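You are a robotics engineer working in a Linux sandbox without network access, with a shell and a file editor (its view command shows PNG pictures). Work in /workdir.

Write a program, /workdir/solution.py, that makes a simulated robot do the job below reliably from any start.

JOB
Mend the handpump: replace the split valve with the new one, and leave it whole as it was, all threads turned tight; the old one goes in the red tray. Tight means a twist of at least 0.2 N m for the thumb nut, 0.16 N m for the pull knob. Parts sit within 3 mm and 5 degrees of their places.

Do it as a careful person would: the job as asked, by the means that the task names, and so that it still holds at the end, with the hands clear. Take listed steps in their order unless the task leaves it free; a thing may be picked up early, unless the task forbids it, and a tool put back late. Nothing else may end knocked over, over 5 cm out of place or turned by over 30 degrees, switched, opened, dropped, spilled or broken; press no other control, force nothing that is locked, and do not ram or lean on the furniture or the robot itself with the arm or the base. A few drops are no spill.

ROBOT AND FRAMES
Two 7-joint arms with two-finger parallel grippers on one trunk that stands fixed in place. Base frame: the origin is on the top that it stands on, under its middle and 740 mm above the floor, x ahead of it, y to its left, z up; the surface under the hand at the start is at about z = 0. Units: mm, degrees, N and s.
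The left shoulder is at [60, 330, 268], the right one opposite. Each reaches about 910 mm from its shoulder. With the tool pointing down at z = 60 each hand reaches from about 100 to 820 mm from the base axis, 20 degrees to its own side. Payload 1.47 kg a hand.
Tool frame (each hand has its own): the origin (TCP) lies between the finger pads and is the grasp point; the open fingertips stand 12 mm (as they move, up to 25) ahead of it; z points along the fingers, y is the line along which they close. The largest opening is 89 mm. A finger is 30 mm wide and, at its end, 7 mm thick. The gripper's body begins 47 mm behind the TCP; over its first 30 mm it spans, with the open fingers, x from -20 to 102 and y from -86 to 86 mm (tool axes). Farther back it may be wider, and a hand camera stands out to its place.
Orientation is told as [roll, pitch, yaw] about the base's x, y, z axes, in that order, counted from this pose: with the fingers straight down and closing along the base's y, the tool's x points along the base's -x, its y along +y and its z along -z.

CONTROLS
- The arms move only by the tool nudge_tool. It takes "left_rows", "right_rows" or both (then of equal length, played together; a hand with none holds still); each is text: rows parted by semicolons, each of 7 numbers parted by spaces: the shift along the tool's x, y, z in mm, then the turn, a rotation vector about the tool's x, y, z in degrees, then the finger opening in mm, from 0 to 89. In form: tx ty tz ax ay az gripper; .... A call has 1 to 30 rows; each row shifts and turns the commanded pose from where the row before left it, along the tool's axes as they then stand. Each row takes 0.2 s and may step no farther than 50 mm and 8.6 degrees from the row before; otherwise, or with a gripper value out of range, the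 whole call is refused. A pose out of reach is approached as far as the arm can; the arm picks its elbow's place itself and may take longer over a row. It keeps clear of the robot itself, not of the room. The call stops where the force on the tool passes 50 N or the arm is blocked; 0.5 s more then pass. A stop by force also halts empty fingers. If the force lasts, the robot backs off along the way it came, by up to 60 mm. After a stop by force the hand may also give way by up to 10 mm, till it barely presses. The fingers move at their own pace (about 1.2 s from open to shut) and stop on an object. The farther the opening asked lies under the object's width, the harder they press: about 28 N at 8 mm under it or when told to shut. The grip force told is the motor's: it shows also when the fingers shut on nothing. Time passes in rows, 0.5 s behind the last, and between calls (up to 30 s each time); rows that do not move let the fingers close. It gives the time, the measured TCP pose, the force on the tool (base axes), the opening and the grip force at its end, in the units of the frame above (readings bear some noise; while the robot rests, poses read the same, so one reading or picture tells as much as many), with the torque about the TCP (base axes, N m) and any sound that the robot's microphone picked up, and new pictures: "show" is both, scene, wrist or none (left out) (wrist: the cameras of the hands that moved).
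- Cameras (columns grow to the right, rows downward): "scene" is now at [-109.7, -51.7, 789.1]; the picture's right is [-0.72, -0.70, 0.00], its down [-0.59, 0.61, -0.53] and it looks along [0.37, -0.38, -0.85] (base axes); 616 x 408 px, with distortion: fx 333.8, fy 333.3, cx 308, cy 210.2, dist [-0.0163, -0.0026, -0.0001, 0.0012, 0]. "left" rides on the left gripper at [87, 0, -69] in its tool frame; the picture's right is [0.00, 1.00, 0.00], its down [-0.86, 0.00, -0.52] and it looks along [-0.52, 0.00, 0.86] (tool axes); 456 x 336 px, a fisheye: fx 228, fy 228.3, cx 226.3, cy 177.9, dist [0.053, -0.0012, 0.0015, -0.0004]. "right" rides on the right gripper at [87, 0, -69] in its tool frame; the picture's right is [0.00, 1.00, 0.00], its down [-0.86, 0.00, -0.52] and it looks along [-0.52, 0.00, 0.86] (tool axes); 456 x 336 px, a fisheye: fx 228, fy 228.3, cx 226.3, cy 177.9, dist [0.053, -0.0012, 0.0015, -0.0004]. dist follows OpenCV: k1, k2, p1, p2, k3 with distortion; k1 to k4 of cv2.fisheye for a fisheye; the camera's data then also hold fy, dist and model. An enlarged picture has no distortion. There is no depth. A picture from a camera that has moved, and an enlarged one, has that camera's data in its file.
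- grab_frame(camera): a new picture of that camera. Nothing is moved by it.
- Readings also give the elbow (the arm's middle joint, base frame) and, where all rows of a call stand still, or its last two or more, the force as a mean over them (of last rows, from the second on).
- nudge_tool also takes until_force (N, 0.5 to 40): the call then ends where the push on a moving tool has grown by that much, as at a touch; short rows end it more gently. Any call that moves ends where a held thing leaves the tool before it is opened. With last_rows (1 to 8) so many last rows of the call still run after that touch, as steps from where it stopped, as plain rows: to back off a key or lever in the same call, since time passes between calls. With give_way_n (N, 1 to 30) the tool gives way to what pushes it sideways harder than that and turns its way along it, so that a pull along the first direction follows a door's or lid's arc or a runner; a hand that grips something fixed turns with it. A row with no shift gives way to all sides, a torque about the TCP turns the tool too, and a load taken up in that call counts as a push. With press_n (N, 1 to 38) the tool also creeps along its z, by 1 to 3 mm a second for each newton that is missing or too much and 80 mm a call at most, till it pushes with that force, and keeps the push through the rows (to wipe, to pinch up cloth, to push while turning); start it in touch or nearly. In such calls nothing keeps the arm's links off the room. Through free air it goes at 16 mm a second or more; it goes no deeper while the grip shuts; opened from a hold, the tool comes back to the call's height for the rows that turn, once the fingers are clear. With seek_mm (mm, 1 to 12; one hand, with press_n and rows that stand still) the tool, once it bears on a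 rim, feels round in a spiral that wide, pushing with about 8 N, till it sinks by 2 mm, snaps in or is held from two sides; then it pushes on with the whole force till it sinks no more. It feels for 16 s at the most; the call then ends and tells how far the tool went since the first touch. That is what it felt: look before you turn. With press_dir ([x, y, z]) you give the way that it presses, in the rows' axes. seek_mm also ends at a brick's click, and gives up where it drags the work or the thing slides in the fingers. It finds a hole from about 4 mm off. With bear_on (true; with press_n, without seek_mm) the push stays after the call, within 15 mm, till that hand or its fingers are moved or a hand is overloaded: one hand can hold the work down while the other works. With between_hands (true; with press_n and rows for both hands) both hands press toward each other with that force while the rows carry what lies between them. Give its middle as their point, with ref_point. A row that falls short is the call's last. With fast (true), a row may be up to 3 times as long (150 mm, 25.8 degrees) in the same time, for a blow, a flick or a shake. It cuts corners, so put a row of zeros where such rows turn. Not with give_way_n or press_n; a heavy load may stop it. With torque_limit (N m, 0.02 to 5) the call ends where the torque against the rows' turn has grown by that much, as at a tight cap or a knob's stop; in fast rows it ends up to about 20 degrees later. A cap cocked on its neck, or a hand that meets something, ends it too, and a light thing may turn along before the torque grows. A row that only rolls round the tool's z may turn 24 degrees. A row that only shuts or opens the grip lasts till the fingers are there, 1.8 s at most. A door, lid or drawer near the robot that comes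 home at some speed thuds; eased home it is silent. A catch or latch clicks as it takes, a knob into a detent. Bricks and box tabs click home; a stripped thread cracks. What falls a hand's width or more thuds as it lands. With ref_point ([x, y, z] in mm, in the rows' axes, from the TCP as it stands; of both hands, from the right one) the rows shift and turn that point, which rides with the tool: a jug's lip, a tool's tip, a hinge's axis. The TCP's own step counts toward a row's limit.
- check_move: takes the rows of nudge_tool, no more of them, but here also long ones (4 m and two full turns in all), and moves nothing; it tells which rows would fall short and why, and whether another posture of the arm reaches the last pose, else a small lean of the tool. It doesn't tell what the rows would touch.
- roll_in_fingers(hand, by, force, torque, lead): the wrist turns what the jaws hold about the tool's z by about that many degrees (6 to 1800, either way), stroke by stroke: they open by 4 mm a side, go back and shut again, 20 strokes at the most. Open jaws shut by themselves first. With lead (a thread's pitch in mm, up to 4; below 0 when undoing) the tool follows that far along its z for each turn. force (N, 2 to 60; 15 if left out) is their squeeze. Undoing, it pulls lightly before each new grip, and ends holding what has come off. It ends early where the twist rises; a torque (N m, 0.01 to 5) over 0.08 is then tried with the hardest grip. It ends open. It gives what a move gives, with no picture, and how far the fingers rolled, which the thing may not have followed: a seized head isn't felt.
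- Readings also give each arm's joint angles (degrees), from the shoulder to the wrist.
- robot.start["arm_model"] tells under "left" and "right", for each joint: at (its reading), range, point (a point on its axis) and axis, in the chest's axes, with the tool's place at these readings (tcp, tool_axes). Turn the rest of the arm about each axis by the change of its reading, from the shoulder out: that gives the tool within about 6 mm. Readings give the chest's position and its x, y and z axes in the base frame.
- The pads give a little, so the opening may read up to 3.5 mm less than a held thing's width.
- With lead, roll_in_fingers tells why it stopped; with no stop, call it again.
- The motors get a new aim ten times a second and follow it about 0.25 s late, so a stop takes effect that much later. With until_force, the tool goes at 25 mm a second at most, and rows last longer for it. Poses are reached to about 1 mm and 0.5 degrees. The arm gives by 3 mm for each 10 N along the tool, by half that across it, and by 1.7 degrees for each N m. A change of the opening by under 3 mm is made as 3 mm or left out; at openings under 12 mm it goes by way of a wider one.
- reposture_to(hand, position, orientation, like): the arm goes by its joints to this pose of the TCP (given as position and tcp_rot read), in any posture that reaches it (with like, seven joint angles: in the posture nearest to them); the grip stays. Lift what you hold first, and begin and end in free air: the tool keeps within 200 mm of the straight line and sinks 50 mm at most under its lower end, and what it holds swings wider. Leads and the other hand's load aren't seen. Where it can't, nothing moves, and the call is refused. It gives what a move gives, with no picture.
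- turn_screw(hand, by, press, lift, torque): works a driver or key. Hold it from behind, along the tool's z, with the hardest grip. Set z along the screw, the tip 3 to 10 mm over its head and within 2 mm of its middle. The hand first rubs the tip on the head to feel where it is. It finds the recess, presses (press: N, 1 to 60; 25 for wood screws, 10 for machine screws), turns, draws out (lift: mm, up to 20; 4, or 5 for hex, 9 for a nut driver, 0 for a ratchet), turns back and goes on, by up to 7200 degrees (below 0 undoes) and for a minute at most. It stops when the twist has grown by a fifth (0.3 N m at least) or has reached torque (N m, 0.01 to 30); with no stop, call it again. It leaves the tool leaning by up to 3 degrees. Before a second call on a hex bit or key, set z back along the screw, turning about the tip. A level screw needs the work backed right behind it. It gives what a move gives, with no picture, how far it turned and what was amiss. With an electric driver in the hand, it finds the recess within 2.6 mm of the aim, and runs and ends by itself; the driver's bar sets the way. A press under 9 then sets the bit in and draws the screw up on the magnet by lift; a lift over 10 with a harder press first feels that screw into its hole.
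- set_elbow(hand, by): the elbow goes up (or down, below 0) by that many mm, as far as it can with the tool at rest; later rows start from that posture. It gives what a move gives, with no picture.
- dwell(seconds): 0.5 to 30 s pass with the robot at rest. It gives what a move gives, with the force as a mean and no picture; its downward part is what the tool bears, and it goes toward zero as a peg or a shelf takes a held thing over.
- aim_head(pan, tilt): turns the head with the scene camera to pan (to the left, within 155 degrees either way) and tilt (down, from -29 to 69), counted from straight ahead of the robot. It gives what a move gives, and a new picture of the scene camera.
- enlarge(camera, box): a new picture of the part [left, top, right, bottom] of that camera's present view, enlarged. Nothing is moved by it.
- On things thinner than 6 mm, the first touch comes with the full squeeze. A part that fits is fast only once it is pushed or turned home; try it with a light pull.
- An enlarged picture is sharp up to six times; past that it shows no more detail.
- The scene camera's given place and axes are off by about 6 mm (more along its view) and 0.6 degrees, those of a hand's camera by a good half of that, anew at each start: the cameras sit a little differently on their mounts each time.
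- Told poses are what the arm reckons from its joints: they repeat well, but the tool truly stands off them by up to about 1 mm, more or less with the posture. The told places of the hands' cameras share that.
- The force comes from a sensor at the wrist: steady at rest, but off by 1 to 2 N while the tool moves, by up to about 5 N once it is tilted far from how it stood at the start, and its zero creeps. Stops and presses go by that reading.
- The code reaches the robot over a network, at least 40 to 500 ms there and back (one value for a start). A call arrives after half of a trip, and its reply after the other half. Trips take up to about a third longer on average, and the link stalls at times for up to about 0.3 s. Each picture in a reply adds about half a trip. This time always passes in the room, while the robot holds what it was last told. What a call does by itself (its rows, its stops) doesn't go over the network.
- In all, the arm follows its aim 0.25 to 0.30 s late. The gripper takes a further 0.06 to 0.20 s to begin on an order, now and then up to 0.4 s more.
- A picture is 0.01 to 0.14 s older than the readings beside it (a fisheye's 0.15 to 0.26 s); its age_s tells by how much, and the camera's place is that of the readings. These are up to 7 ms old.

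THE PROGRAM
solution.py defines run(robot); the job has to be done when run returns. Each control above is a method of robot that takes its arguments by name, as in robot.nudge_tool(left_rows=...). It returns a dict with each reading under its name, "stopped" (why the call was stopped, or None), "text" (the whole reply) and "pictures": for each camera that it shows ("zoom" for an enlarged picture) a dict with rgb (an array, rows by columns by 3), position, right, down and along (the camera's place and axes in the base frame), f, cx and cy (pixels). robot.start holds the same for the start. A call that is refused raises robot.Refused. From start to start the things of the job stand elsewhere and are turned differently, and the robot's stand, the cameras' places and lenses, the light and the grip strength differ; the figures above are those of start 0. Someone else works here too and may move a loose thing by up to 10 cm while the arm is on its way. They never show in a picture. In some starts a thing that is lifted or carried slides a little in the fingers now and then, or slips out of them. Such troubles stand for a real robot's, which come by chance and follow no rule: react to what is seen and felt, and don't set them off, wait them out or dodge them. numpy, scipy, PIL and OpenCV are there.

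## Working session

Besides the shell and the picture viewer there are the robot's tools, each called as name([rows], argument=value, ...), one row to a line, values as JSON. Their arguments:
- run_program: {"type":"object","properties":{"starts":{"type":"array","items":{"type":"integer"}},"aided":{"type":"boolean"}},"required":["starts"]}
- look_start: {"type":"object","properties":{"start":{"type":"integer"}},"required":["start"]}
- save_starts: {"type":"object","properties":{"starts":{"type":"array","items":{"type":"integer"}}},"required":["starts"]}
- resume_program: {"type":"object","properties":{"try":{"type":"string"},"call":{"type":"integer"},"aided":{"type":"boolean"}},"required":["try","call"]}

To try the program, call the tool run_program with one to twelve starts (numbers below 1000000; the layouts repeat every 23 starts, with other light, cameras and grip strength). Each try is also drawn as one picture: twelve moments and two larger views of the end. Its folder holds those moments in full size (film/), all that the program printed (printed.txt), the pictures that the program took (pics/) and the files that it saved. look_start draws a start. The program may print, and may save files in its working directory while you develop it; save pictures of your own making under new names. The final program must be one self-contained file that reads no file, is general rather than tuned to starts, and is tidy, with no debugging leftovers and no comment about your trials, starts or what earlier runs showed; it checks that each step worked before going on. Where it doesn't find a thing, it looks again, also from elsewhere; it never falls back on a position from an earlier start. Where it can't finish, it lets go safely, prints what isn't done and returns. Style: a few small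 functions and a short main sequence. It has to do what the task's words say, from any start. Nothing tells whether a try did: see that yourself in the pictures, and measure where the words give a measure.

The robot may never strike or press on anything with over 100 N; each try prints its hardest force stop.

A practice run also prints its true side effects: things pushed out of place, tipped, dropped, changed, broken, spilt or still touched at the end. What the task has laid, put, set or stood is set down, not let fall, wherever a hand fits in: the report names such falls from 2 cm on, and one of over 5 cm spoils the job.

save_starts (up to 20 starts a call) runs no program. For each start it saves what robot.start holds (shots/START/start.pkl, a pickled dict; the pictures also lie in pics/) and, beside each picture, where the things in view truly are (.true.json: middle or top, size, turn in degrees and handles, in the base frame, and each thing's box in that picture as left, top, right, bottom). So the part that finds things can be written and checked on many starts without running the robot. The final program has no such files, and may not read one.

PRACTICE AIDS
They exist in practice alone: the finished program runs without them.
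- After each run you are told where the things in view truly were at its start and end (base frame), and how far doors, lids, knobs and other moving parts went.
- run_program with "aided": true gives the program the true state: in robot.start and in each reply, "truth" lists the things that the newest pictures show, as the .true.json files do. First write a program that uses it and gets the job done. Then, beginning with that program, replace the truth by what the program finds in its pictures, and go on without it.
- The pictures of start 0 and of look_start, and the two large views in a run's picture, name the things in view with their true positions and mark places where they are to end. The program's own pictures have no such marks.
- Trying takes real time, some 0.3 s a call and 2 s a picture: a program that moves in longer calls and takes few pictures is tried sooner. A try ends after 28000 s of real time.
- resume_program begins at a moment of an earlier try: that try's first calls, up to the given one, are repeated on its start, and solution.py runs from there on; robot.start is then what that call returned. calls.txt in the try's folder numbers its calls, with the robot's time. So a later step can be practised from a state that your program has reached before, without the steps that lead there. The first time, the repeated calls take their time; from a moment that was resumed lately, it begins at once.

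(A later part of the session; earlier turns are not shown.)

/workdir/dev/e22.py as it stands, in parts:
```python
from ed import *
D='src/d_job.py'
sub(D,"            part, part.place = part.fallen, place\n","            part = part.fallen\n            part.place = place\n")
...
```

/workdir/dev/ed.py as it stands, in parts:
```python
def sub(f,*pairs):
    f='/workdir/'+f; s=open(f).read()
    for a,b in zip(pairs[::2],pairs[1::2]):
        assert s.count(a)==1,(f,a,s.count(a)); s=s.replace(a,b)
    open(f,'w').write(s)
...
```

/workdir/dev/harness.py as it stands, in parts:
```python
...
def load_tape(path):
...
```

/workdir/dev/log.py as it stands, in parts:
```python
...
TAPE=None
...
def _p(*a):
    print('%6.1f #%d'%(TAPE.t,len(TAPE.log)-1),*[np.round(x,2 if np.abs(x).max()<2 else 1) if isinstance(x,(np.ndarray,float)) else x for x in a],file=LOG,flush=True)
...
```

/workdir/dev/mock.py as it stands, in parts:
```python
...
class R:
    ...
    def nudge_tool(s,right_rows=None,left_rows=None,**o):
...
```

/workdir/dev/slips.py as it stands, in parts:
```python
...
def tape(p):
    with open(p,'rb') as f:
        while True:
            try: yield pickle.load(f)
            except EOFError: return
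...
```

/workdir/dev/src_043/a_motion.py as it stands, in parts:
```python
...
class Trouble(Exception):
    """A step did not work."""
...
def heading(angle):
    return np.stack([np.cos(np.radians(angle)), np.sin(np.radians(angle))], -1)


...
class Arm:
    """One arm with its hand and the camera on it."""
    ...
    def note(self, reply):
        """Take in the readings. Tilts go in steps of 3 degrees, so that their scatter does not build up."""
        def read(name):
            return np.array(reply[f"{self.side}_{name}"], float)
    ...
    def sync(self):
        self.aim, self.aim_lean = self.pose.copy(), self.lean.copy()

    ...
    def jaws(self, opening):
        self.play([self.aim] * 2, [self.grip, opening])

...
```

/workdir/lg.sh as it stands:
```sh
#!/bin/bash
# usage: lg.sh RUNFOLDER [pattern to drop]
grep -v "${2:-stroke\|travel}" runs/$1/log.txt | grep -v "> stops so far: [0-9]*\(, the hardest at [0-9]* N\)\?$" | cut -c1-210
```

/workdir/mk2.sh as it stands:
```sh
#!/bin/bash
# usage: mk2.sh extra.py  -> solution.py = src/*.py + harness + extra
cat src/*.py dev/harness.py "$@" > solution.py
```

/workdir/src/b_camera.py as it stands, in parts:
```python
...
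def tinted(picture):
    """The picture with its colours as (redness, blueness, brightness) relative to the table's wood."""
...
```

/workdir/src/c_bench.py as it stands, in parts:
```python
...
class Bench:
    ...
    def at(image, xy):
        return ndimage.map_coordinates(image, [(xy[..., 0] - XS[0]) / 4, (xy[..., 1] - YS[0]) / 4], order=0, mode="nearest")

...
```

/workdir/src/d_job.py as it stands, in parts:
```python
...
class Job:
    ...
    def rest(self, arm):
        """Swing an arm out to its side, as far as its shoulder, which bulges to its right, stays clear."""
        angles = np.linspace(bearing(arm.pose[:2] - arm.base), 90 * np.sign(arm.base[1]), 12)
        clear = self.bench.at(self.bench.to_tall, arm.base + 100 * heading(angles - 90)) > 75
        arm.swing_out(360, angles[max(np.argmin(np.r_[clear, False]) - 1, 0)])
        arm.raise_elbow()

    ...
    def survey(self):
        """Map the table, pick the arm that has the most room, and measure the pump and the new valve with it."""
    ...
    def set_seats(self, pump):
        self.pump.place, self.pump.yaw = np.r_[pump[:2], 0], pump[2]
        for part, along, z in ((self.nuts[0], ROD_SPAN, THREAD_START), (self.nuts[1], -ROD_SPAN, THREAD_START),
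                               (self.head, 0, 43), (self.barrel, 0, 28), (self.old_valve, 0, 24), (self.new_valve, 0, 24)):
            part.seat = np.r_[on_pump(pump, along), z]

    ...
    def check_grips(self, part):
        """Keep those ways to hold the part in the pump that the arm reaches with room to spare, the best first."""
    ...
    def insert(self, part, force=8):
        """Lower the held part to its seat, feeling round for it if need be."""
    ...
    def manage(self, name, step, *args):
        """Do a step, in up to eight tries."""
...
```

```bash
cd /workdir; cat > dev/mkx6.sh <<'E'
#!/bin/bash
# usage: mkx6.sh RUNFOLDER CALL STEPS : replay an earlier try (with its practice drops), then do so many more steps
cat > dev/x6.py <<P
REPLAY=('/workdir/runs/$1/tape.pkl',$2); MORE=[$3]
import re
DROPAT=[int(x)-2 for x in re.findall(r'#(\d+) DROPPED',open('/workdir/runs/$1/log.txt').read()) if int(x)<=$2]
_fly=Arm.fly
def _dfly(s,poses):
    if len(TAPE.log) in DROPAT:
        g=s.grip
        for _ in range(3): s.note(s.robot.nudge_tool())
        s.sync(); s.grip=g; _p('DROPPED'); raise Trouble('let fall on purpose')
    return _fly(s,poses)
Arm.fly=_dfly
_man=Job.manage
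def _m(s,name,*a):
    if len(TAPE.log)>$2 and MORE[0]<=0 and name!='clear the hand': return False
    r=_man(s,name,*a)
    if len(TAPE.log)>$2: MORE[0]-=1
    return r
Job.manage=_m
P
./mk2.sh dev/log.py dev/x6.py
E
chmod +x dev/mkx6.sh; dev/mkx6.sh 043_start13 148 1; sed -n '146,151p' runs/043_start13/calls.txt | cut -c1-120
```

```text
146 281.4 s nudge_tool
147 282.6 s nudge_tool
148 284.3 s nudge_tool
149 285.9 s nudge_tool
150 288.1 s nudge_tool
151 289.8 s nudge_tool
```

resume_program(try="043_start13", call=148, aided=true)

```text
start 13: the program ran to its end; ended at 737 s after 261 calls; force stops 0; side effects: none; picture: runs/044_start13/film.png
truly, at the start (base frame, mm): new valve middle [269.0, 119.0, 10.0], turned 121.0 degrees; pump barrel middle [120.0, -30.0, 62.0], turned 90.0 degrees; spout head middle [142.0, -30.0, 111.0], turned 90.0 degrees; red gasket middle [120.0, -30.0, 136.0], turned 90.0 degrees; guide plate middle [120.0, -30.0, 151.0], turned 90.0 degrees; thumb nut middle [120.0, -82.0, 155.0], turned 90.0 degrees; thumb nut middle [120.0, 22.0, 155.0], turned 90.0 degrees; pull knob middle [120.0, -30.0, 197.0], turned 90.0 degrees; red tray top [113.0, 123.0, 4.0], turned 72.0 degrees
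truly, at the end (base frame, mm): new valve middle [269.0, 119.0, 10.0], turned 121.0 degrees; pump barrel middle [120.0, -30.0, 62.0], turned 90.0 degrees; spout head middle [142.0, -30.0, 111.0], turned 90.0 degrees; guide plate middle [120.0, -30.0, 151.0], turned 90.0 degrees; thumb nut middle [120.0, -82.0, 155.0], turned 90.0 degrees; thumb nut middle [300.0, -68.0, 8.0], turned -37.0 degrees; pull knob middle [120.0, -30.0, 197.0], turned 90.0 degrees; red tray top [113.0, 123.0, 4.0], turned 72.0 degrees; end wall middle [44.0, -651.0, 53.0], turned 90.0 degrees; comb frame middle [80.0, -582.0, 60.0], turned 90.0 degrees; yellow front wall middle [108.0, -697.0, 53.0], turned 0.0 degrees; white long wall middle [108.0, -739.0, 53.0], turned 0.0 degrees; comb frame middle [80.0, -546.0, 60.0], turned 90.0 degrees; end wall middle [172.0, -651.0, 53.0], turned 90.0 degrees; comb frame middle [80.0, -510.0, 60.0], turned 90.0 degrees; comb frame middle [80.0, -474.0, 60.0], turned 90.0 degrees
take off the first nut: let fall on purpose
take off the first nut: the first thumb nut is not seen
Not done: take off the second nut; note where the rods were felt; lift off the head; lift out the barrel; put the split valve in the tray; put in the new valve; put back the barrel; put back the head; run down the second nut; run down the first nut; make the first nut snug; tighten the second nut; tighten the first nut; try the second nut again
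sim 737 real 343 calls 410
```

```bash
cd /workdir; ./lg.sh 044_start13 "stroke\|bears\|tuck\|travel" | grep -A60 "DROPPED" | cut -c1-150
```

```text
 284.3 #148 DROPPED
 302.1 #157    rings 2 12 [249.8 -24.8] [ 8.5 10. ] 0.05
 302.1 #157 not seen first thumb nut [241.3 -34.8   0. ]
 308.1 #162    rings 2 150 [298.   18.9] [56.7 53.7] 0.88
 322.5 #168    rings 2 12 [298.6  19.7] [0.65 0.76] 0.66
 322.5 #168    rings 2 12 [297.9  19.9] [-0.11  0.99] 0.72
 322.5 #168 not seen first thumb nut [298.   18.9   0. ]
 329.2 #173    rings 2 150 [121.3  19.8] [-120.    54.6] 0.38
 339.4 #178    rings 2 12 [126.6  12.7] [ 6.3 -9.4] 0.26
 339.4 #178 not seen first thumb nut [121.3  19.8   0. ]
 346.2 #184    rings 2 150 [190.  -20.7] [-51.3  14.1] 0.52
 359.8 #190    rings 2 12 [181.2 -24.5] [-8.9 -3.8] 0.07
 359.8 #190 not seen first thumb nut [190.  -20.7   0. ]
 403.2 #215 rest right [  61.1 -690.1  430.    90.     0. ]
 403.2 #215 brass at [297.   22.7   0. ]
 421.7 #222    rings 2 12 [298.8  19.9] [ 1.8 -2.8] 0.66
 421.7 #222    rings 2 12 [298.  20.] [ 1.  -2.6] 0.72
 421.7 #222 not seen first thumb nut [297.   22.7   0. ]
 425.6 #228    rings 2 12 [298.2  20.1] [ 1.2 -2.5] 0.72
 425.6 #228 locate upside-down nut [298.2  20.1   0. ] err [1.19 1.13] yaw 0 129.0 tilt 180
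 440.8 #237 took upside-down nut [298.2  20.2  45.3 139.7 -15. ] w 24.8 shift 0.31 F [ 0.6 -0.5 -0.8]
 457.9 #244   feel 19.2 3 True 24.4 F [ 0.3 -0.6 -0.6]
 461.9 #246 stood up [300.  -44.   41.2  60.   66. ]
 461.9 #246 fetched first thumb nut [297.   22.7   0. ]
 468.5 #252    rings 2 12 [292.9 -55.9] [ -7.1 -11.8] 0.18
 468.5 #252 not seen first thumb nut [300.  -44.1   0. ]
 473.1 #257    rings 2 150 [290.3 -60.7] [ -9.7 -16.6] 0.47
 486.6 #263    rings 2 12 [293.1 -64.6] [ 2.8 -3.9] 0.31
 486.6 #263 not seen first thumb nut [290.3 -60.7   0. ]
 493.9 #268    rings 2 150 [163.4  61.9] [-136.6  106. ] 0.16
 502.1 #273    rings 2 150 [170.9 -15. ] [-129.1   29.1] 0.34
 511.9 #279    rings 2 12 [179.3  -2.8] [ 8.4 12.2] 0.22
 511.9 #279 not seen first thumb nut [170.9 -15.    0. ]
 511.9 #279 !! recover the first thumb nut is not seen
 530.4 #288    rings 2 12 [293.2 -55.6] [ -6.8 -11.5] 0.18
 530.4 #288 not seen first thumb nut [300.  -44.1   0. ]
 535.0 #293    rings 2 150 [290.8 -61.3] [ -9.2 -17.2] 0.45
 548.6 #299    rings 2 12 [293.2 -64.7] [ 2.5 -3.4] 0.31
 548.6 #299 not seen first thumb nut [290.8 -61.3   0. ]
 556.2 #304    rings 2 150 [445.9 -88.7] [145.9 -44.6] 0.16
 564.4 #309    rings 2 150 [171.2 -15. ] [-128.8   29.1] 0.35
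 574.1 #315    rings 2 12 [179.5  -2.8] [ 8.4 12.2] 0.22
 574.1 #315 not seen first thumb nut [171.2 -15.    0. ]
 615.8 #340 rest right [  61.3 -690.1  429.6   90.1    0. ]
 615.8 #340 brass at [292.3 -58.    0. ]
 635.0 #347    rings 2 12 [293.  -64.5] [ 0.7 -6.6] 0.31
 635.0 #347 not seen first thumb nut [292.3 -58.    0. ]
 638.9 #353    rings 2 12 [286.9 -59.3] [-5.4 -1.4] 0.3
 638.9 #353 not seen upside-down nut [292.3 -58.    0. ]
 643.8 #358 patch fallen nut [291.6 -61.3   0. ] 60 [([120.0, -82.0, 155.0], 90.0, 0), ([291.0, -61.0, 12.0], -30.0, 90)]
 671.1 #370 took fallen nut [291.8 -61.9  45.8  59.6 -15. ] w 23.6 shift -0.0 F [ 0.6 -0.6 -1.1]
 686.8 #377   feel 16.2 3 True 27.7 F [ 0.2 -0.8 -0.3]
 691.1 #379 stood up [ 300.  -104.    38.2   90.    51. ]
 691.1 #379 fetched first thumb nut [292.3 -58.    0. ]
 698.0 #386    rings 2 12 [ 301.3 -114. ] [  1.3 -11.5] 0.76
 698.0 #386    rings 2 12 [ 301.5 -114.2] [  1.5 -11.7] 0.56
 698.0 #386 locate first thumb nut [ 301.3 -114.     0. ] err [1.26 0.99] yaw 90 -68.0 tilt 0
 698.0 #386 recovered first thumb nut [ 301.3 -114.     0. ]
 718.2 #399 took first thumb nut [ 301.2 -114.2   46.8   89.9    0. ] w 23.6 shift 0.49 F [ 0.5 -0.6 -1.1]
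 726.5 #404   feel 19.0 4 True 30.9 F [ 0.2 -0.6 -0.1]
 726.5 #404 let go first thumb nut [300.2 -68.6  30.9 120.1   0. ] dz -0.1 w 23.6 F [ 0.2 -0.6 -0.1] phi -1 J [ 20.  22. 130.]
```

```bash
cd /workdir; for r in 039_start91 039_start71; do grep -h " pump \|let go\|took\|left the tool" runs/$r/log.txt | head -8 | cut -c1-170; done
cat > dev/x2.py <<'E'
def restore(robot,folder,pump,mount,places):
    """a Job as it was in an earlier try"""
    job=Job(robot); T=load_tape('/workdir/runs/'+folder+'/tape.pkl')
    job.views=[tinted(list(r['pictures'].values())[0]) for n,k,r in T[:40] if n in('grab_frame','aim_head')][:10]
    job.look_round=lambda:0; job.rest=lambda a:0; job.finds=lambda p:1; job.route=lambda *a:1
    def mp():
        job.arm.mount=np.array(mount); job.set_seats(np.array(pump))
        for part in (*job.nuts,job.head,job.barrel,job.old_valve,job.new_valve): job.check_grips(part)
        for part in (*job.nuts,job.head,job.barrel,job.old_valve):
            part.place=part.seat.copy(); part.yaw=pump[2]; part.untouched=True; job.bench.things.append(part)
    job.measure_pump=mp; job.survey(); del job.finds,job.rest,job.look_round,job.route
    for part,p in zip((*job.nuts,job.head),places): part.place=np.r_[p]; part.untouched=False
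    return job
E
```

```text
  61.9 #60 pump left [119.  -29.5   0. ] 90.5 mount [ 0.8  1.9  2.9 -0.2 -0.2 -0.1] [[0], [0], [90, -90], [33, -33]]
 235.9 #138 took first thumb nut [119.7  22.  208.  130.2] w 24.8 shift 0.48 F [-0.2 -0.2 -0.8]
 253.2 #144 let go first thumb nut [288.3 -68.5  31.9 119.7] dz 0.9 w 24.8 F [-0.1  0.2  0.2] phi 0
 421.2 #218 took second thumb nut [119.2 -81.9 208.  130.4] w 23.6 shift -0.46 F [-0.7 -0.1 -1. ]
 422.8 #221    > heard: thud / stopped in row 5 (left hand): the held thing left the tool; the commanded pose is now the measured one
 422.8 #221 !! travel the arm was stopped: stopped in row 5 (left hand): the held thing left the tool; the commanded pose is now the measured one
  71.2 #61 pump right [179.6  30.1   0. ] 270.1 mount [-0.82 -0.14  1.71 -0.31 -0.   -0.01] [[0], [0], [-90, 90], [-33, 33, -147]]
 255.2 #141 took first thumb nut [180.1 -21.8 207.8 -50.2] w 25.2 shift 0.09 F [ 0.4 -0.1 -0.1]
 257.1 #144    > stopped in row 6 (right hand): the held thing left the tool; the commanded pose is now the measured one
 257.1 #144 !! travel the arm was stopped: stopped in row 6 (right hand): the held thing left the tool; the commanded pose is now the measured one
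 290.9 #165 took first thumb nut [180.1 -21.6 207.2 -49.9] w 24.8 shift 0.25 F [0.  0.1 0. ]
 292.8 #168    > stopped in row 6 (right hand): the held thing left the tool; the commanded pose is now the measured one
 292.8 #168 !! travel the arm was stopped: stopped in row 6 (right hand): the held thing left the tool; the commanded pose is now the measured one
 370.8 #228 took first thumb nut [180.6 -30.3 200.9 -89.9] w 23.2 shift 0.01 F [-0.1  0.2 -0.2]
```

```bash
cd /workdir; cat > dev/x7.py <<'E'
def _run(robot):
    job=restore(robot,'039_start91',[119.,-29.5,90.5],[.8,1.9,2.9,-.2,-.2,-.1],[(288.3,-68.5,0),(119.2,-81.9,154.5)])
    job.nuts[1].home=187.8; job.arm.jaws(40)
    print(job.manage('second',job.shift,job.nuts[1],job.park)); print(job.manage('clear',job.withdraw))
E
./mk2.sh dev/log.py dev/x2.py dev/x7.py
```

```text
(no output)
```

resume_program(try="039_start91", call=221, aided=true)

```text
start 91: the program ran to its end; ended at 700 s after 150 calls; force stops 0; side effects: none; picture: runs/045_start91/film.png
truly, at the start (base frame, mm): new valve middle [224.0, 47.0, 10.0], turned 89.0 degrees; pump barrel middle [120.0, -30.0, 62.0], turned 90.0 degrees; pump plunger middle [120.0, -30.0, 115.0], turned 90.0 degrees; spout head middle [142.0, -30.0, 111.0], turned 90.0 degrees; red gasket middle [120.0, -30.0, 136.0], turned 90.0 degrees; guide plate middle [120.0, -30.0, 151.0], turned 90.0 degrees; thumb nut middle [120.0, -82.0, 155.0], turned 90.0 degrees; thumb nut middle [120.0, 22.0, 155.0], turned 90.0 degrees; pull knob middle [120.0, -30.0, 197.0], turned 90.0 degrees; red tray top [145.0, 192.0, 4.0], turned 95.0 degrees; red tray middle [145.0, 192.0, 12.0], turned 95.0 degrees
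truly, at the end (base frame, mm): new valve middle [224.0, 47.0, 10.0], turned 89.0 degrees; pump barrel middle [120.0, -30.0, 62.0], turned 90.0 degrees; spout head middle [142.0, -30.0, 111.0], turned 90.0 degrees; guide plate middle [120.0, -30.0, 151.0], turned 90.0 degrees; thumb nut middle [289.0, 171.0, 8.0], turned -113.0 degrees; thumb nut middle [288.0, -68.0, 8.0], turned 89.0 degrees; pull knob middle [120.0, -30.0, 197.0], turned 90.0 degrees; red tray top [145.0, 192.0, 4.0], turned 95.0 degrees; red tray middle [145.0, 192.0, 12.0], turned 95.0 degrees
True
True
sim 700 real 164 calls 151
```

```bash
cd /workdir; ./lg.sh 045_start91 "stroke\|bears\|tuck\|rings" | cut -c1-140 | head -50
```

```text
 436.6 #7  travel [119.5 -81.5 255.5  90.5   0. ] J [ 64. -12.  17. 124.   4.  67. -11.]
 436.6 #9 not seen second thumb nut [119.2 -81.9 154.5]
 438.8 #12  travel [119.2 -81.9 340.   98.2   0. ] J [ 62. -13.  18. 112.   4.  81.  -3.]
 444.3 #17  travel [119.5 -81.5 255.5  90.5   0. ] J [ 62. -12.  18. 124.   4.  67. -11.]
 444.3 #19 not seen second thumb nut [117.2 -80.8   0. ]
 450.4 #23  travel [119.2 -81.9 340.  198.2   0. ] J [ 52. -14.  26. 111.   6.  81.  95.]
 463.6 #29  travel [ 73.6  64.7 151.   72.9   0. ] J [ 82. -37.   5. 162.   3.  55. -22.]
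 463.6 #31 not seen second thumb nut [73.6 64.7  0. ]
 468.8 #34  travel [119.2 -81.9 340.   -1.8   0. ] J [ 93. -12. -10. 112.  -2.  81. -98.]
 477.6 #40  travel [168.6 -84.4 251.  104.7   0. ] J [ 80.  -9.  -4. 122.  -1.  66.   0.]
 477.6 #42 not seen second thumb nut [168.6 -84.4   0. ]
 512.1 #67 rest right [  59.8 -689.7  429.8   90.2    0. ]
 512.1 #67 brass at [ -35.  -142.8    0. ]
 518.2 #69 rest left [ 61.4 690.4 431.9 -90.3   0. ]
 544.5 #76  travel [ -35.  -142.8  101.   296.9    0. ] J [ 86. -56.  40. 174.  38.  61. -27.]
 544.5 #78 not seen second thumb nut [ -35.  -142.8    0. ]
 559.1 #83  travel [ -35.  -142.8   98.   296.9    0. ] J [119. -47.  -3. 177.  -3.  50.   2.]
 559.1 #85 not seen upside-down nut [ -35.  -142.8    0. ]
 567.3 #89  travel [  34.  -172.2  260.   336.9    0. ] J [130. -74. -17. 157. -16.  96. -33.]
 567.3 #91 patch fallen nut [ -32.6 -141.1    0. ] 30 [([-38.0, -140.0, 12.0], 115.0, 90), ([288.0, -68.0, 8.0], 89.0, 0)]
 587.4 #97  travel [ -32.6 -141.1   61.   210.   -15. ] J [120. -34. -20. 178.   5.  39.  69.]
 597.0 #104 took fallen nut [ -32.3 -141.1   46.3 -149.6  -15. ] w 23.6 shift 0.33 F [ 0.6  0.4 -0.5]
 627.2 #113  travel [300.  160.   68.2 300.   51. ] J [ 166.  -58. -114.  128.   -1.   14.  -85.]
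 635.3 #115   feel 16.2 3 True 26.7 F [ 1.6  1.1 -0.7]
 639.1 #117 stood up [300.  160.   38.2 300.   51. ]
 639.1 #117 fetched second thumb nut [ -35.  -142.8    0. ]
 646.1 #120 rest right [ 245.2  -20.8  430.1 -121.     0. ]
 666.7 #125  travel [302.2 158.6 101.  144.7   0. ] J [  6. -25.  32. 161.  19.  43. -14.]
 666.7 #127 locate second thumb nut [297.7 168.6   0. ] err [-0.33  0.61] yaw 90 -173.0 tilt 0
 666.7 #127 recovered second thumb nut [297.7 168.6   0. ]
 673.1 #132  travel [297.7 168.6  61.   90.5   0. ] J [ 14. -17.  23. 165.  13.  31. -64.]
 682.7 #139 took second thumb nut [298.  168.8  46.3  90.3   0. ] w 25.2 shift -0.39 F [ 0.  -0.5 -1.1]
 686.6 #143  travel [288. 172.  46. 150.   0.] J [  6. -16.  33. 167.  18.  28.  -8.]
 691.3 #145   feel 19.0 4 True 31.0 F [-0.2 -0.6 -0.1]
 691.3 #145 let go second thumb nut [288.5 172.   31.  150.2   0. ] dz 0.0 w 25.2 F [-0.2 -0.6 -0.1] phi 5 J [-12.  34. 168.]
```

```bash
cd /workdir; python3 - <<'E'
import sys; sys.path.insert(0,'dev')
from ed import *
sub('src/d_job.py','''"""Swing an arm out to its side, as far as its shoulder, which bulges to its right, stays clear."""''',
'''"""Swing an arm out to its side; the left one only as far as its shoulder, which then bulges forward, stays clear."""''',
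'''        clear = self.bench.at(self.bench.to_tall, arm.base + 100 * heading(angles - 90)) > 75
''','''        clear = (self.bench.at(self.bench.to_tall, arm.base + 100 * heading(angles - 90)) > 75) | (arm.side == "right")
''')
E
cat > dev/x7.py <<'E'
def _run(robot):
    job=restore(robot,'039_start71',[179.6,30.1,270.1],[-.82,-.14,1.71,-.31,0,0],[(191,-21,0)])
    job.nuts[0].home=188.0; job.arm.jaws(40)
    print(job.manage('first',job.shift,job.nuts[0],job.park)); print(job.manage('clear',job.withdraw))
E
./mk2.sh dev/log.py dev/x2.py dev/x7.py
```

```text
(no output)
```

resume_program(try="039_start71", call=168, aided=true)

```text
start 71: the program ran to its end; ended at 471 s after 100 calls; force stops 0; side effects: none; picture: runs/046_start71/film.png
truly, at the start (base frame, mm): new valve middle [230.0, -87.0, 10.0], turned 90.0 degrees; pump barrel middle [180.0, 30.0, 62.0], turned -90.0 degrees; spout head middle [158.0, 30.0, 111.0], turned -90.0 degrees; red gasket middle [180.0, 30.0, 136.0], turned -90.0 degrees; guide plate middle [180.0, 30.0, 151.0], turned -90.0 degrees; thumb nut middle [180.0, 82.0, 155.0], turned -90.0 degrees; thumb nut middle [180.0, -22.0, 155.0], turned -90.0 degrees; pull knob middle [180.0, 30.0, 197.0], turned -90.0 degrees; red tray top [111.0, -170.0, 4.0], turned -10.0 degrees; leaflet middle [445.0, 280.0, 133.0], turned -83.0 degrees
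truly, at the end (base frame, mm): new valve middle [230.0, -87.0, 10.0], turned 90.0 degrees; pump barrel middle [180.0, 30.0, 62.0], turned -90.0 degrees; spout head middle [158.0, 30.0, 111.0], turned -90.0 degrees; red gasket middle [180.0, 30.0, 136.0], turned -90.0 degrees; guide plate middle [180.0, 30.0, 151.0], turned -90.0 degrees; thumb nut middle [180.0, 82.0, 155.0], turned -90.0 degrees; thumb nut middle [334.0, -69.0, 8.0], turned -152.0 degrees; pull knob middle [180.0, 30.0, 197.0], turned -90.0 degrees; red tray top [111.0, -170.0, 4.0], turned -10.0 degrees; end wall middle [128.0, 651.0, 53.0], turned -90.0 degrees; feeder tub middle [6.0, 620.0, 47.0], turned 0.0 degrees; yellow front wall middle [192.0, 697.0, 53.0], turned -180.0 degrees; white long wall middle [192.0, 739.0, 53.0], turned -180.0 degrees; entrance gate middle [2.0, 760.0, 32.0], turned -90.0 degrees; queen excluder middle [108.0, 528.0, 54.0], turned 0.0 degrees; comb frame middle [220.0, 582.0, 60.0], turned -90.0 degrees
True
True
sim 471 real 140 calls 101
```

```bash
cd /workdir; ./lg.sh 046_start71 "stroke\|bears\|tuck\|travel" | cut -c1-140 | head -40; ./mk2.sh dev/log.py
```

```text
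 306.6 #9    rings 2 12 [182.4 -31.3] [ 2.7 -9.4] 0.37
 306.6 #9 not seen first thumb nut [191 -21   0]
 309.8 #14    rings 2 150 [156.7 -87.6] [-34.3 -66.6] 0.5
 320.6 #20    rings 2 12 [157.6 -94.7] [ 0.9 -7.1] 0.04
 320.6 #20 not seen first thumb nut [156.7 -87.6   0. ]
 327.0 #25    rings 2 150 [231.  -47.5] [ 40.  -26.5] 0.49
 337.6 #31    rings 2 12 [218.8 -42.6] [-12.2   4.9] 0.17
 337.6 #31 not seen first thumb nut [231.  -47.5   0. ]
 343.4 #36    rings 2 150 [156.2 125.3] [-34.8 146.3] 0.4
 343.4 #36 not seen first thumb nut [156.2 125.3   0. ]
 385.9 #61 rest left [ 60.2 690.3 429.5 -90.1   0. ]
 385.9 #61 brass at None
 385.9 #61 recovered first thumb nut [179.7 -21.9 154.5]
 413.1 #72   feel 183.5 3 True 199.8 F [-0.6 -0.2  1.1]
 417.5 #75  gauge first thumb nut 11.8 188.0
 424.7 #79   feel 196.5 5 True 191.5 F [-0.1  0.3  0.3]
 432.2 #83   feel 192.4 5 True 187.4 F [0.3 0.  0.3]
 441.0 #87   feel 192.4 5 False 192.3 F [ 0.3  0.4 -0.4]
 442.8 #88 took first thumb nut [180.  -22.3 208.  -49.7   0. ] w 25.2 shift -0.14 F [-0.1 -0.1 -0.1]
 462.1 #95   feel 19.0 4 True 33.3 F [ 0.1 -0.1  0.3]
 462.1 #95 let go first thumb nut [ 334.8  -68.8   33.3 -150.3    0. ] dz 2.3 w 25.2 F [ 0.1 -0.1  0.3] phi -14 J [  7.  30. 148.]
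```

run_program(starts=[92,93,94,95,96,97,98,99,100,101,102,103])

```text
start 92: the program ran to its end; ended at 1470 s after 770 calls; force stops 0; side effects: none; picture: runs/047_start92/film.png
truly, at the start (base frame, mm): new valve middle [251.0, -476.0, 10.0], turned -101.0 degrees; pump barrel middle [177.0, -205.0, 62.0], turned -45.0 degrees; spout head middle [161.0, -220.0, 111.0], turned -45.0 degrees; red gasket middle [177.0, -205.0, 136.0], turned -45.0 degrees; guide plate middle [177.0, -205.0, 151.0], turned -45.0 degrees; thumb nut middle [140.0, -168.0, 155.0], turned -45.0 degrees; thumb nut middle [214.0, -242.0, 155.0], turned -45.0 degrees; pull knob middle [177.0, -205.0, 197.0], turned -45.0 degrees; red tray top [403.0, -403.0, 4.0], turned -45.0 degrees; leaflet middle [224.0, 45.0, 133.0], turned -41.0 degrees
truly, at the end (base frame, mm): new valve middle [177.0, -204.0, 34.0], turned -47.0 degrees; pump barrel middle [178.0, -205.0, 62.0], turned -44.0 degrees; spout head middle [162.0, -221.0, 111.0], turned -45.0 degrees; red gasket middle [177.0, -205.0, 136.0], turned -45.0 degrees; guide plate middle [177.0, -205.0, 151.0], turned -45.0 degrees; thumb nut middle [140.0, -168.0, 155.0], turned -32.0 degrees; thumb nut middle [214.0, -242.0, 155.0], turned 6.0 degrees; pull knob middle [178.0, -205.0, 197.0], turned -45.0 degrees; split valve middle [403.0, -404.0, 14.0], turned -167.0 degrees; red tray top [403.0, -403.0, 4.0], turned -45.0 degrees; leaflet middle [224.0, 45.0, 133.0], turned -41.0 degrees
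The pump is mended.
sim 1470 real 1443 calls 771

start 93: the program ran to its end; ended at 1459 s after 751 calls; force stops 0; side effects: none; picture: runs/047_start93/film.png
truly, at the start (base frame, mm): new valve middle [369.0, -388.0, 10.0], turned -61.0 degrees; pump barrel middle [247.0, -276.0, 62.0], turned -45.0 degrees; spout head middle [232.0, -291.0, 111.0], turned -45.0 degrees; red gasket middle [247.0, -276.0, 136.0], turned -45.0 degrees; guide plate middle [247.0, -276.0, 151.0], turned -45.0 degrees; thumb nut middle [211.0, -239.0, 155.0], turned -45.0 degrees; thumb nut middle [284.0, -313.0, 155.0], turned -45.0 degrees; pull knob middle [247.0, -276.0, 197.0], turned -45.0 degrees; red tray top [245.0, -476.0, 4.0], turned -92.0 degrees; leaflet middle [286.0, -74.0, 133.0], turned -45.0 degrees; red tray middle [245.0, -476.0, 12.0], turned -92.0 degrees
truly, at the end (base frame, mm): new valve middle [247.0, -276.0, 33.0], turned -47.0 degrees; spout head middle [232.0, -291.0, 111.0], turned -45.0 degrees; red gasket middle [247.0, -275.0, 136.0], turned -45.0 degrees; guide plate middle [247.0, -275.0, 151.0], turned -45.0 degrees; thumb nut middle [211.0, -239.0, 155.0], turned 0.0 degrees; thumb nut middle [284.0, -313.0, 155.0], turned -38.0 degrees; pull knob middle [247.0, -275.0, 197.0], turned -45.0 degrees; split valve middle [246.0, -475.0, 14.0], turned -7.0 degrees; red tray top [245.0, -476.0, 4.0], turned -92.0 degrees; leaflet middle [286.0, -74.0, 133.0], turned -45.0 degrees
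The pump is mended.
sim 1459 real 1469 calls 752

start 94: the program ran to its end; ended at 1539 s after 765 calls; force stops 0; side effects: none; picture: runs/047_start94/film.png
truly, at the start (base frame, mm): new valve middle [230.0, -87.0, 10.0], turned 90.0 degrees; pump barrel middle [180.0, 30.0, 62.0], turned -90.0 degrees; spout head middle [158.0, 30.0, 111.0], turned -90.0 degrees; red gasket middle [180.0, 30.0, 136.0], turned -90.0 degrees; guide plate middle [180.0, 30.0, 151.0], turned -90.0 degrees; thumb nut middle [180.0, 82.0, 155.0], turned -90.0 degrees; thumb nut middle [180.0, -22.0, 155.0], turned -90.0 degrees; pull knob middle [180.0, 30.0, 197.0], turned -90.0 degrees; red tray top [111.0, -170.0, 4.0], turned -10.0 degrees; leaflet middle [445.0, 280.0, 133.0], turned -83.0 degrees
truly, at the end (base frame, mm): new valve middle [180.0, 29.0, 34.0], turned -88.0 degrees; pump barrel middle [180.0, 31.0, 62.0], turned -90.0 degrees; spout head middle [159.0, 30.0, 111.0], turned -90.0 degrees; red gasket middle [181.0, 30.0, 136.0], turned -90.0 degrees; guide plate middle [181.0, 30.0, 151.0], turned -90.0 degrees; thumb nut middle [180.0, 82.0, 155.0], turned -40.0 degrees; thumb nut middle [180.0, -22.0, 155.0], turned -77.0 degrees; pull knob middle [180.0, 30.0, 197.0], turned -91.0 degrees; split valve middle [110.0, -175.0, 14.0], turned -48.0 degrees; red tray top [111.0, -170.0, 4.0], turned -10.0 degrees; end wall middle [128.0, 651.0, 53.0], turned -90.0 degrees; feeder tub middle [6.0, 620.0, 47.0], turned 0.0 degrees; yellow front wall middle [192.0, 697.0, 53.0], turned -180.0 degrees; white long wall middle [192.0, 739.0, 53.0], turned -180.0 degrees; entrance gate middle [2.0, 760.0, 32.0], turned -90.0 degrees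; queen excluder middle [108.0, 528.0, 54.0], turned 0.0 degrees
The pump is mended.
sim 1539 real 1493 calls 766

start 95: the program ran to its end; ended at 1461 s after 777 calls; force stops 0; side effects: none; picture: runs/047_start95/film.png
truly, at the start (base frame, mm): new valve middle [450.0, 71.0, 10.0], turned -32.0 degrees; pump barrel middle [134.0, -35.0, 62.0], turned 45.0 degrees; pump plunger middle [134.0, -35.0, 115.0], turned 45.0 degrees; spout head middle [150.0, -51.0, 111.0], turned 45.0 degrees; red gasket middle [134.0, -35.0, 136.0], turned 45.0 degrees; guide plate middle [134.0, -35.0, 151.0], turned 45.0 degrees; thumb nut middle [98.0, -72.0, 155.0], turned 45.0 degrees; thumb nut middle [171.0, 1.0, 155.0], turned 45.0 degrees; pull knob middle [134.0, -35.0, 197.0], turned 45.0 degrees; red tray top [308.0, 83.0, 4.0], turned -45.0 degrees; red tray middle [308.0, 83.0, 12.0], turned -45.0 degrees
truly, at the end (base frame, mm): new valve middle [134.0, -35.0, 34.0], turned 45.0 degrees; pump barrel middle [135.0, -34.0, 62.0], turned 45.0 degrees; spout head middle [150.0, -50.0, 111.0], turned 45.0 degrees; guide plate middle [134.0, -35.0, 151.0], turned 45.0 degrees; thumb nut middle [98.0, -72.0, 155.0], turned 29.0 degrees; thumb nut middle [171.0, 1.0, 155.0], turned 47.0 degrees; pull knob middle [135.0, -34.0, 197.0], turned 45.0 degrees; split valve middle [308.0, 84.0, 14.0], turned 27.0 degrees; red tray top [308.0, 84.0, 4.0], turned -45.0 degrees
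take off the second nut: the arm was stopped: stopped in row 24 (right hand): the held thing left the tool; the commanded pose is now the measured one
The pump is mended.
sim 1461 real 1398 calls 778

start 96: the program ran to its end; ended at 1593 s after 851 calls; force stops 0; side effects: none; picture: runs/047_start96/film.png
truly, at the start (base frame, mm): new valve middle [212.0, -429.0, 10.0], turned -165.0 degrees; pump barrel middle [247.0, -276.0, 62.0], turned -45.0 degrees; spout head middle [232.0, -291.0, 111.0], turned -45.0 degrees; red gasket middle [247.0, -276.0, 136.0], turned -45.0 degrees; guide plate middle [247.0, -276.0, 151.0], turned -45.0 degrees; thumb nut middle [211.0, -239.0, 155.0], turned -45.0 degrees; thumb nut middle [284.0, -313.0, 155.0], turned -45.0 degrees; pull knob middle [247.0, -276.0, 197.0], turned -45.0 degrees; red tray top [397.0, -409.0, 4.0], turned -180.0 degrees; leaflet middle [296.0, -47.0, 133.0], turned -42.0 degrees
truly, at the end (base frame, mm): new valve middle [248.0, -276.0, 34.0], turned -44.0 degrees; pump barrel middle [248.0, -275.0, 62.0], turned -45.0 degrees; spout head middle [233.0, -291.0, 111.0], turned -45.0 degrees; red gasket middle [248.0, -275.0, 136.0], turned -45.0 degrees; guide plate middle [248.0, -275.0, 151.0], turned -45.0 degrees; thumb nut middle [211.0, -239.0, 155.0], turned 27.0 degrees; thumb nut middle [284.0, -313.0, 155.0], turned -61.0 degrees; pull knob middle [248.0, -276.0, 197.0], turned -45.0 degrees; split valve middle [398.0, -409.0, 14.0], turned -89.0 degrees; red tray top [397.0, -409.0, 4.0], turned 180.0 degrees; leaflet middle [296.0, -47.0, 133.0], turned -42.0 degrees
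lift off the head: the arm was stopped: stopped in row 9 (right hand): the held thing left the tool; the commanded pose is now the measured one
put the split valve in the tray: the arm was stopped: stopped in row 10 (right hand): the held thing left the tool; the commanded pose is now the measured one
put the split valve in the tray: the arm was stopped: stopped in row 5 (right hand): the held thing left the tool; the commanded pose is now the measured one
put in the new valve: the valve is held the wrong way round
The pump is mended.
sim 1593 real 1596 calls 852

start 97: the program ran to its end; ended at 1524 s after 759 calls; force stops 0; side effects: none; picture: runs/047_start97/film.png
truly, at the start (base frame, mm): new valve middle [278.0, -328.0, 10.0], turned -148.0 degrees; pump barrel middle [177.0, -205.0, 62.0], turned -45.0 degrees; spout head middle [161.0, -220.0, 111.0], turned -45.0 degrees; red gasket middle [177.0, -205.0, 136.0], turned -45.0 degrees; guide plate middle [177.0, -205.0, 151.0], turned -45.0 degrees; thumb nut middle [140.0, -168.0, 155.0], turned -45.0 degrees; thumb nut middle [214.0, -242.0, 155.0], turned -45.0 degrees; pull knob middle [177.0, -205.0, 197.0], turned -45.0 degrees; red tray top [248.0, -537.0, 4.0], turned 123.0 degrees; leaflet middle [230.0, 43.0, 133.0], turned -36.0 degrees; red tray middle [248.0, -537.0, 12.0], turned 123.0 degrees
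truly, at the end (base frame, mm): new valve middle [177.0, -204.0, 34.0], turned -44.0 degrees; pump barrel middle [178.0, -204.0, 62.0], turned -45.0 degrees; spout head middle [162.0, -220.0, 111.0], turned -45.0 degrees; red gasket middle [178.0, -205.0, 136.0], turned -45.0 degrees; guide plate middle [177.0, -204.0, 151.0], turned -45.0 degrees; thumb nut middle [140.0, -168.0, 155.0], turned -10.0 degrees; thumb nut middle [214.0, -242.0, 155.0], turned -49.0 degrees; pull knob middle [177.0, -205.0, 197.0], turned -45.0 degrees; split valve middle [250.0, -538.0, 14.0], turned 172.0 degrees; red tray top [248.0, -537.0, 4.0], turned 123.0 degrees; leaflet middle [230.0, 43.0, 133.0], turned -36.0 degrees
The pump is mended.
sim 1524 real 1497 calls 760

start 98: the program ran to its end; ended at 1466 s after 800 calls; force stops 0; side effects: none; picture: runs/047_start98/film.png
truly, at the start (base frame, mm): new valve middle [434.0, 7.0, 10.0], turned 126.0 degrees; pump barrel middle [64.0, -106.0, 62.0], turned 45.0 degrees; spout head middle [79.0, -121.0, 111.0], turned 45.0 degrees; red gasket middle [64.0, -106.0, 136.0], turned 45.0 degrees; guide plate middle [64.0, -106.0, 151.0], turned 45.0 degrees; thumb nut middle [27.0, -143.0, 155.0], turned 45.0 degrees; thumb nut middle [100.0, -69.0, 155.0], turned 45.0 degrees; pull knob middle [64.0, -106.0, 197.0], turned 45.0 degrees; red tray top [238.0, 29.0, 4.0], turned 118.0 degrees
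truly, at the end (base frame, mm): new valve middle [64.0, -106.0, 34.0], turned 44.0 degrees; pump barrel middle [63.0, -106.0, 62.0], turned 45.0 degrees; spout head middle [79.0, -121.0, 111.0], turned 45.0 degrees; guide plate middle [63.0, -105.0, 151.0], turned 45.0 degrees; thumb nut middle [27.0, -143.0, 155.0], turned 111.0 degrees; thumb nut middle [100.0, -69.0, 155.0], turned 6.0 degrees; pull knob middle [64.0, -106.0, 197.0], turned 45.0 degrees; split valve middle [238.0, 29.0, 14.0], turned 67.0 degrees; red tray top [238.0, 29.0, 4.0], turned 118.0 degrees
run down the first nut: the fingers missed the first thumb nut
The pump is mended.
sim 1466 real 1437 calls 801

start 99: the program ran to its end; ended at 1941 s after 868 calls; force stops 0; side effects: none; picture: runs/047_start99/film.png
truly, at the start (base frame, mm): new valve middle [367.0, -513.0, 10.0], turned -99.0 degrees; pump barrel middle [177.0, -205.0, 62.0], turned -45.0 degrees; spout head middle [161.0, -220.0, 111.0], turned -45.0 degrees; red gasket middle [177.0, -205.0, 136.0], turned -45.0 degrees; guide plate middle [177.0, -205.0, 151.0], turned -45.0 degrees; thumb nut middle [140.0, -168.0, 155.0], turned -45.0 degrees; thumb nut middle [214.0, -242.0, 155.0], turned -45.0 degrees; pull knob middle [177.0, -205.0, 197.0], turned -45.0 degrees; red tray top [295.0, -370.0, 4.0], turned -139.0 degrees; red tray middle [295.0, -370.0, 12.0], turned -139.0 degrees; leaflet middle [219.0, 40.0, 133.0], turned -43.0 degrees
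truly, at the end (base frame, mm): new valve middle [177.0, -206.0, 34.0], turned -45.0 degrees; pump barrel middle [177.0, -204.0, 62.0], turned -45.0 degrees; spout head middle [162.0, -220.0, 111.0], turned -45.0 degrees; red gasket middle [178.0, -205.0, 136.0], turned -45.0 degrees; guide plate middle [177.0, -205.0, 151.0], turned -45.0 degrees; thumb nut middle [140.0, -168.0, 155.0], turned 45.0 degrees; thumb nut middle [214.0, -242.0, 155.0], turned -56.0 degrees; pull knob middle [177.0, -205.0, 197.0], turned -45.0 degrees; split valve middle [295.0, -369.0, 14.0], turned -147.0 degrees; red tray top [295.0, -370.0, 4.0], turned -139.0 degrees; leaflet middle [219.0, 40.0, 133.0], turned -43.0 degrees
put back the barrel: the barrel finds no seat
put back the barrel: the barrel finds no seat
put back the barrel: the arm was stopped: out of reach
The pump is mended.
sim 1941 real 1859 calls 869

start 100: the program ran to its end; ended at 1444 s after 767 calls; force stops 0; side effects: none; picture: runs/047_start100/film.png
truly, at the start (base frame, mm): new valve middle [243.0, -522.0, 10.0], turned -153.0 degrees; pump barrel middle [247.0, -276.0, 62.0], turned -45.0 degrees; spout head middle [232.0, -291.0, 111.0], turned -45.0 degrees; red gasket middle [247.0, -276.0, 136.0], turned -45.0 degrees; guide plate middle [247.0, -276.0, 151.0], turned -45.0 degrees; thumb nut middle [211.0, -239.0, 155.0], turned -45.0 degrees; thumb nut middle [284.0, -313.0, 155.0], turned -45.0 degrees; pull knob middle [247.0, -276.0, 197.0], turned -45.0 degrees; red tray top [377.0, -441.0, 4.0], turned -143.0 degrees; leaflet middle [287.0, -42.0, 133.0], turned -41.0 degrees; red tray middle [377.0, -441.0, 12.0], turned -143.0 degrees
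truly, at the end (base frame, mm): new valve middle [248.0, -275.0, 34.0], turned -41.0 degrees; pump barrel middle [249.0, -275.0, 62.0], turned -45.0 degrees; spout head middle [232.0, -291.0, 111.0], turned -45.0 degrees; red gasket middle [248.0, -276.0, 136.0], turned -45.0 degrees; guide plate middle [248.0, -275.0, 151.0], turned -45.0 degrees; thumb nut middle [211.0, -239.0, 155.0], turned -5.0 degrees; thumb nut middle [284.0, -313.0, 155.0], turned -51.0 degrees; pull knob middle [248.0, -275.0, 197.0], turned -45.0 degrees; split valve middle [376.0, -439.0, 14.0], turned -51.0 degrees; red tray top [377.0, -441.0, 4.0], turned -143.0 degrees; leaflet middle [287.0, -42.0, 133.0], turned -41.0 degrees
The pump is mended.
sim 1444 real 1415 calls 768

start 101: the program ran to its end; ended at 1540 s after 802 calls; force stops 0; side effects: none; picture: runs/047_start101/film.png
truly, at the start (base frame, mm): new valve middle [267.0, -523.0, 10.0], turned -179.0 degrees; pump barrel middle [177.0, -205.0, 62.0], turned -45.0 degrees; spout head middle [161.0, -220.0, 111.0], turned -45.0 degrees; red gasket middle [177.0, -205.0, 136.0], turned -45.0 degrees; guide plate middle [177.0, -205.0, 151.0], turned -45.0 degrees; thumb nut middle [140.0, -168.0, 155.0], turned -45.0 degrees; thumb nut middle [214.0, -242.0, 155.0], turned -45.0 degrees; pull knob middle [177.0, -205.0, 197.0], turned -45.0 degrees; red tray top [286.0, -334.0, 4.0], turned -157.0 degrees; leaflet middle [222.0, 43.0, 133.0], turned -48.0 degrees
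truly, at the end (base frame, mm): new valve middle [178.0, -205.0, 34.0], turned -43.0 degrees; pump barrel middle [178.0, -205.0, 62.0], turned -41.0 degrees; spout head middle [161.0, -220.0, 111.0], turned -45.0 degrees; red gasket middle [177.0, -205.0, 136.0], turned -45.0 degrees; guide plate middle [177.0, -205.0, 151.0], turned -45.0 degrees; thumb nut middle [140.0, -168.0, 155.0], turned -22.0 degrees; thumb nut middle [214.0, -242.0, 155.0], turned -10.0 degrees; pull knob middle [177.0, -205.0, 197.0], turned -45.0 degrees; split valve middle [285.0, -334.0, 14.0], turned -147.0 degrees; red tray top [286.0, -334.0, 4.0], turned -157.0 degrees; leaflet middle [222.0, 43.0, 133.0], turned -48.0 degrees
put back the head: the arm was stopped: stopped in row 5 (right hand): the held thing left the tool; the commanded pose is now the measured one
The pump is mended.
sim 1540 real 1552 calls 803

start 102: the program ran to its end; ended at 1489 s after 767 calls; force stops 0; side effects: none; picture: runs/047_start102/film.png
truly, at the start (base frame, mm): new valve middle [221.0, -476.0, 10.0], turned 9.0 degrees; pump barrel middle [247.0, -276.0, 62.0], turned -45.0 degrees; spout head middle [232.0, -291.0, 111.0], turned -45.0 degrees; red gasket middle [247.0, -276.0, 136.0], turned -45.0 degrees; guide plate middle [247.0, -276.0, 151.0], turned -45.0 degrees; thumb nut middle [211.0, -239.0, 155.0], turned -45.0 degrees; thumb nut middle [284.0, -313.0, 155.0], turned -45.0 degrees; pull knob middle [247.0, -276.0, 197.0], turned -45.0 degrees; red tray top [474.0, -474.0, 4.0], turned -45.0 degrees; leaflet middle [252.0, -3.0, 133.0], turned -39.0 degrees; red tray middle [474.0, -474.0, 12.0], turned -45.0 degrees
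truly, at the end (base frame, mm): new valve middle [248.0, -276.0, 33.0], turned -46.0 degrees; pump barrel middle [249.0, -275.0, 62.0], turned -45.0 degrees; spout head middle [233.0, -291.0, 111.0], turned -45.0 degrees; red gasket middle [248.0, -276.0, 136.0], turned -45.0 degrees; guide plate middle [248.0, -275.0, 151.0], turned -45.0 degrees; thumb nut middle [211.0, -239.0, 155.0], turned 14.0 degrees; thumb nut middle [284.0, -313.0, 155.0], turned -40.0 degrees; pull knob middle [248.0, -276.0, 197.0], turned -45.0 degrees; split valve middle [475.0, -474.0, 14.0], turned -53.0 degrees; red tray top [474.0, -474.0, 4.0], turned -45.0 degrees; leaflet middle [252.0, -3.0, 133.0], turned -39.0 degrees
The pump is mended.
sim 1489 real 1483 calls 768

start 103: the program ran to its end; ended at 1585 s after 781 calls; force stops 0; side effects: none; picture: runs/047_start103/film.png
truly, at the start (base frame, mm): new valve middle [421.0, 56.0, 10.0], turned -3.0 degrees; pump barrel middle [134.0, -35.0, 62.0], turned 45.0 degrees; spout head middle [150.0, -51.0, 111.0], turned 45.0 degrees; red gasket middle [134.0, -35.0, 136.0], turned 45.0 degrees; guide plate middle [134.0, -35.0, 151.0], turned 45.0 degrees; thumb nut middle [98.0, -72.0, 155.0], turned 45.0 degrees; thumb nut middle [171.0, 1.0, 155.0], turned 45.0 degrees; pull knob middle [134.0, -35.0, 197.0], turned 45.0 degrees; red tray top [262.0, 95.0, 4.0], turned -163.0 degrees; red tray middle [262.0, 95.0, 12.0], turned -163.0 degrees
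truly, at the end (base frame, mm): pump barrel middle [135.0, -36.0, 62.0], turned 45.0 degrees; spout head middle [149.0, -50.0, 111.0], turned 45.0 degrees; red gasket middle [134.0, -35.0, 136.0], turned 45.0 degrees; guide plate middle [134.0, -35.0, 151.0], turned 44.0 degrees; thumb nut middle [98.0, -72.0, 155.0], turned 52.0 degrees; thumb nut middle [171.0, 1.0, 155.0], turned 80.0 degrees; pull knob middle [134.0, -36.0, 197.0], turned 45.0 degrees; split valve middle [264.0, 94.0, 14.0], turned 109.0 degrees; red tray top [262.0, 95.0, 4.0], turned -163.0 degrees; leaflet middle [-203.0, 23.0, 133.0], turned 44.0 degrees
put the split valve in the tray: the arm was stopped: stopped in row 6 (left hand): the held thing left the tool; the commanded pose is now the measured one
The pump is mended.
sim 1585 real 1500 calls 782
```

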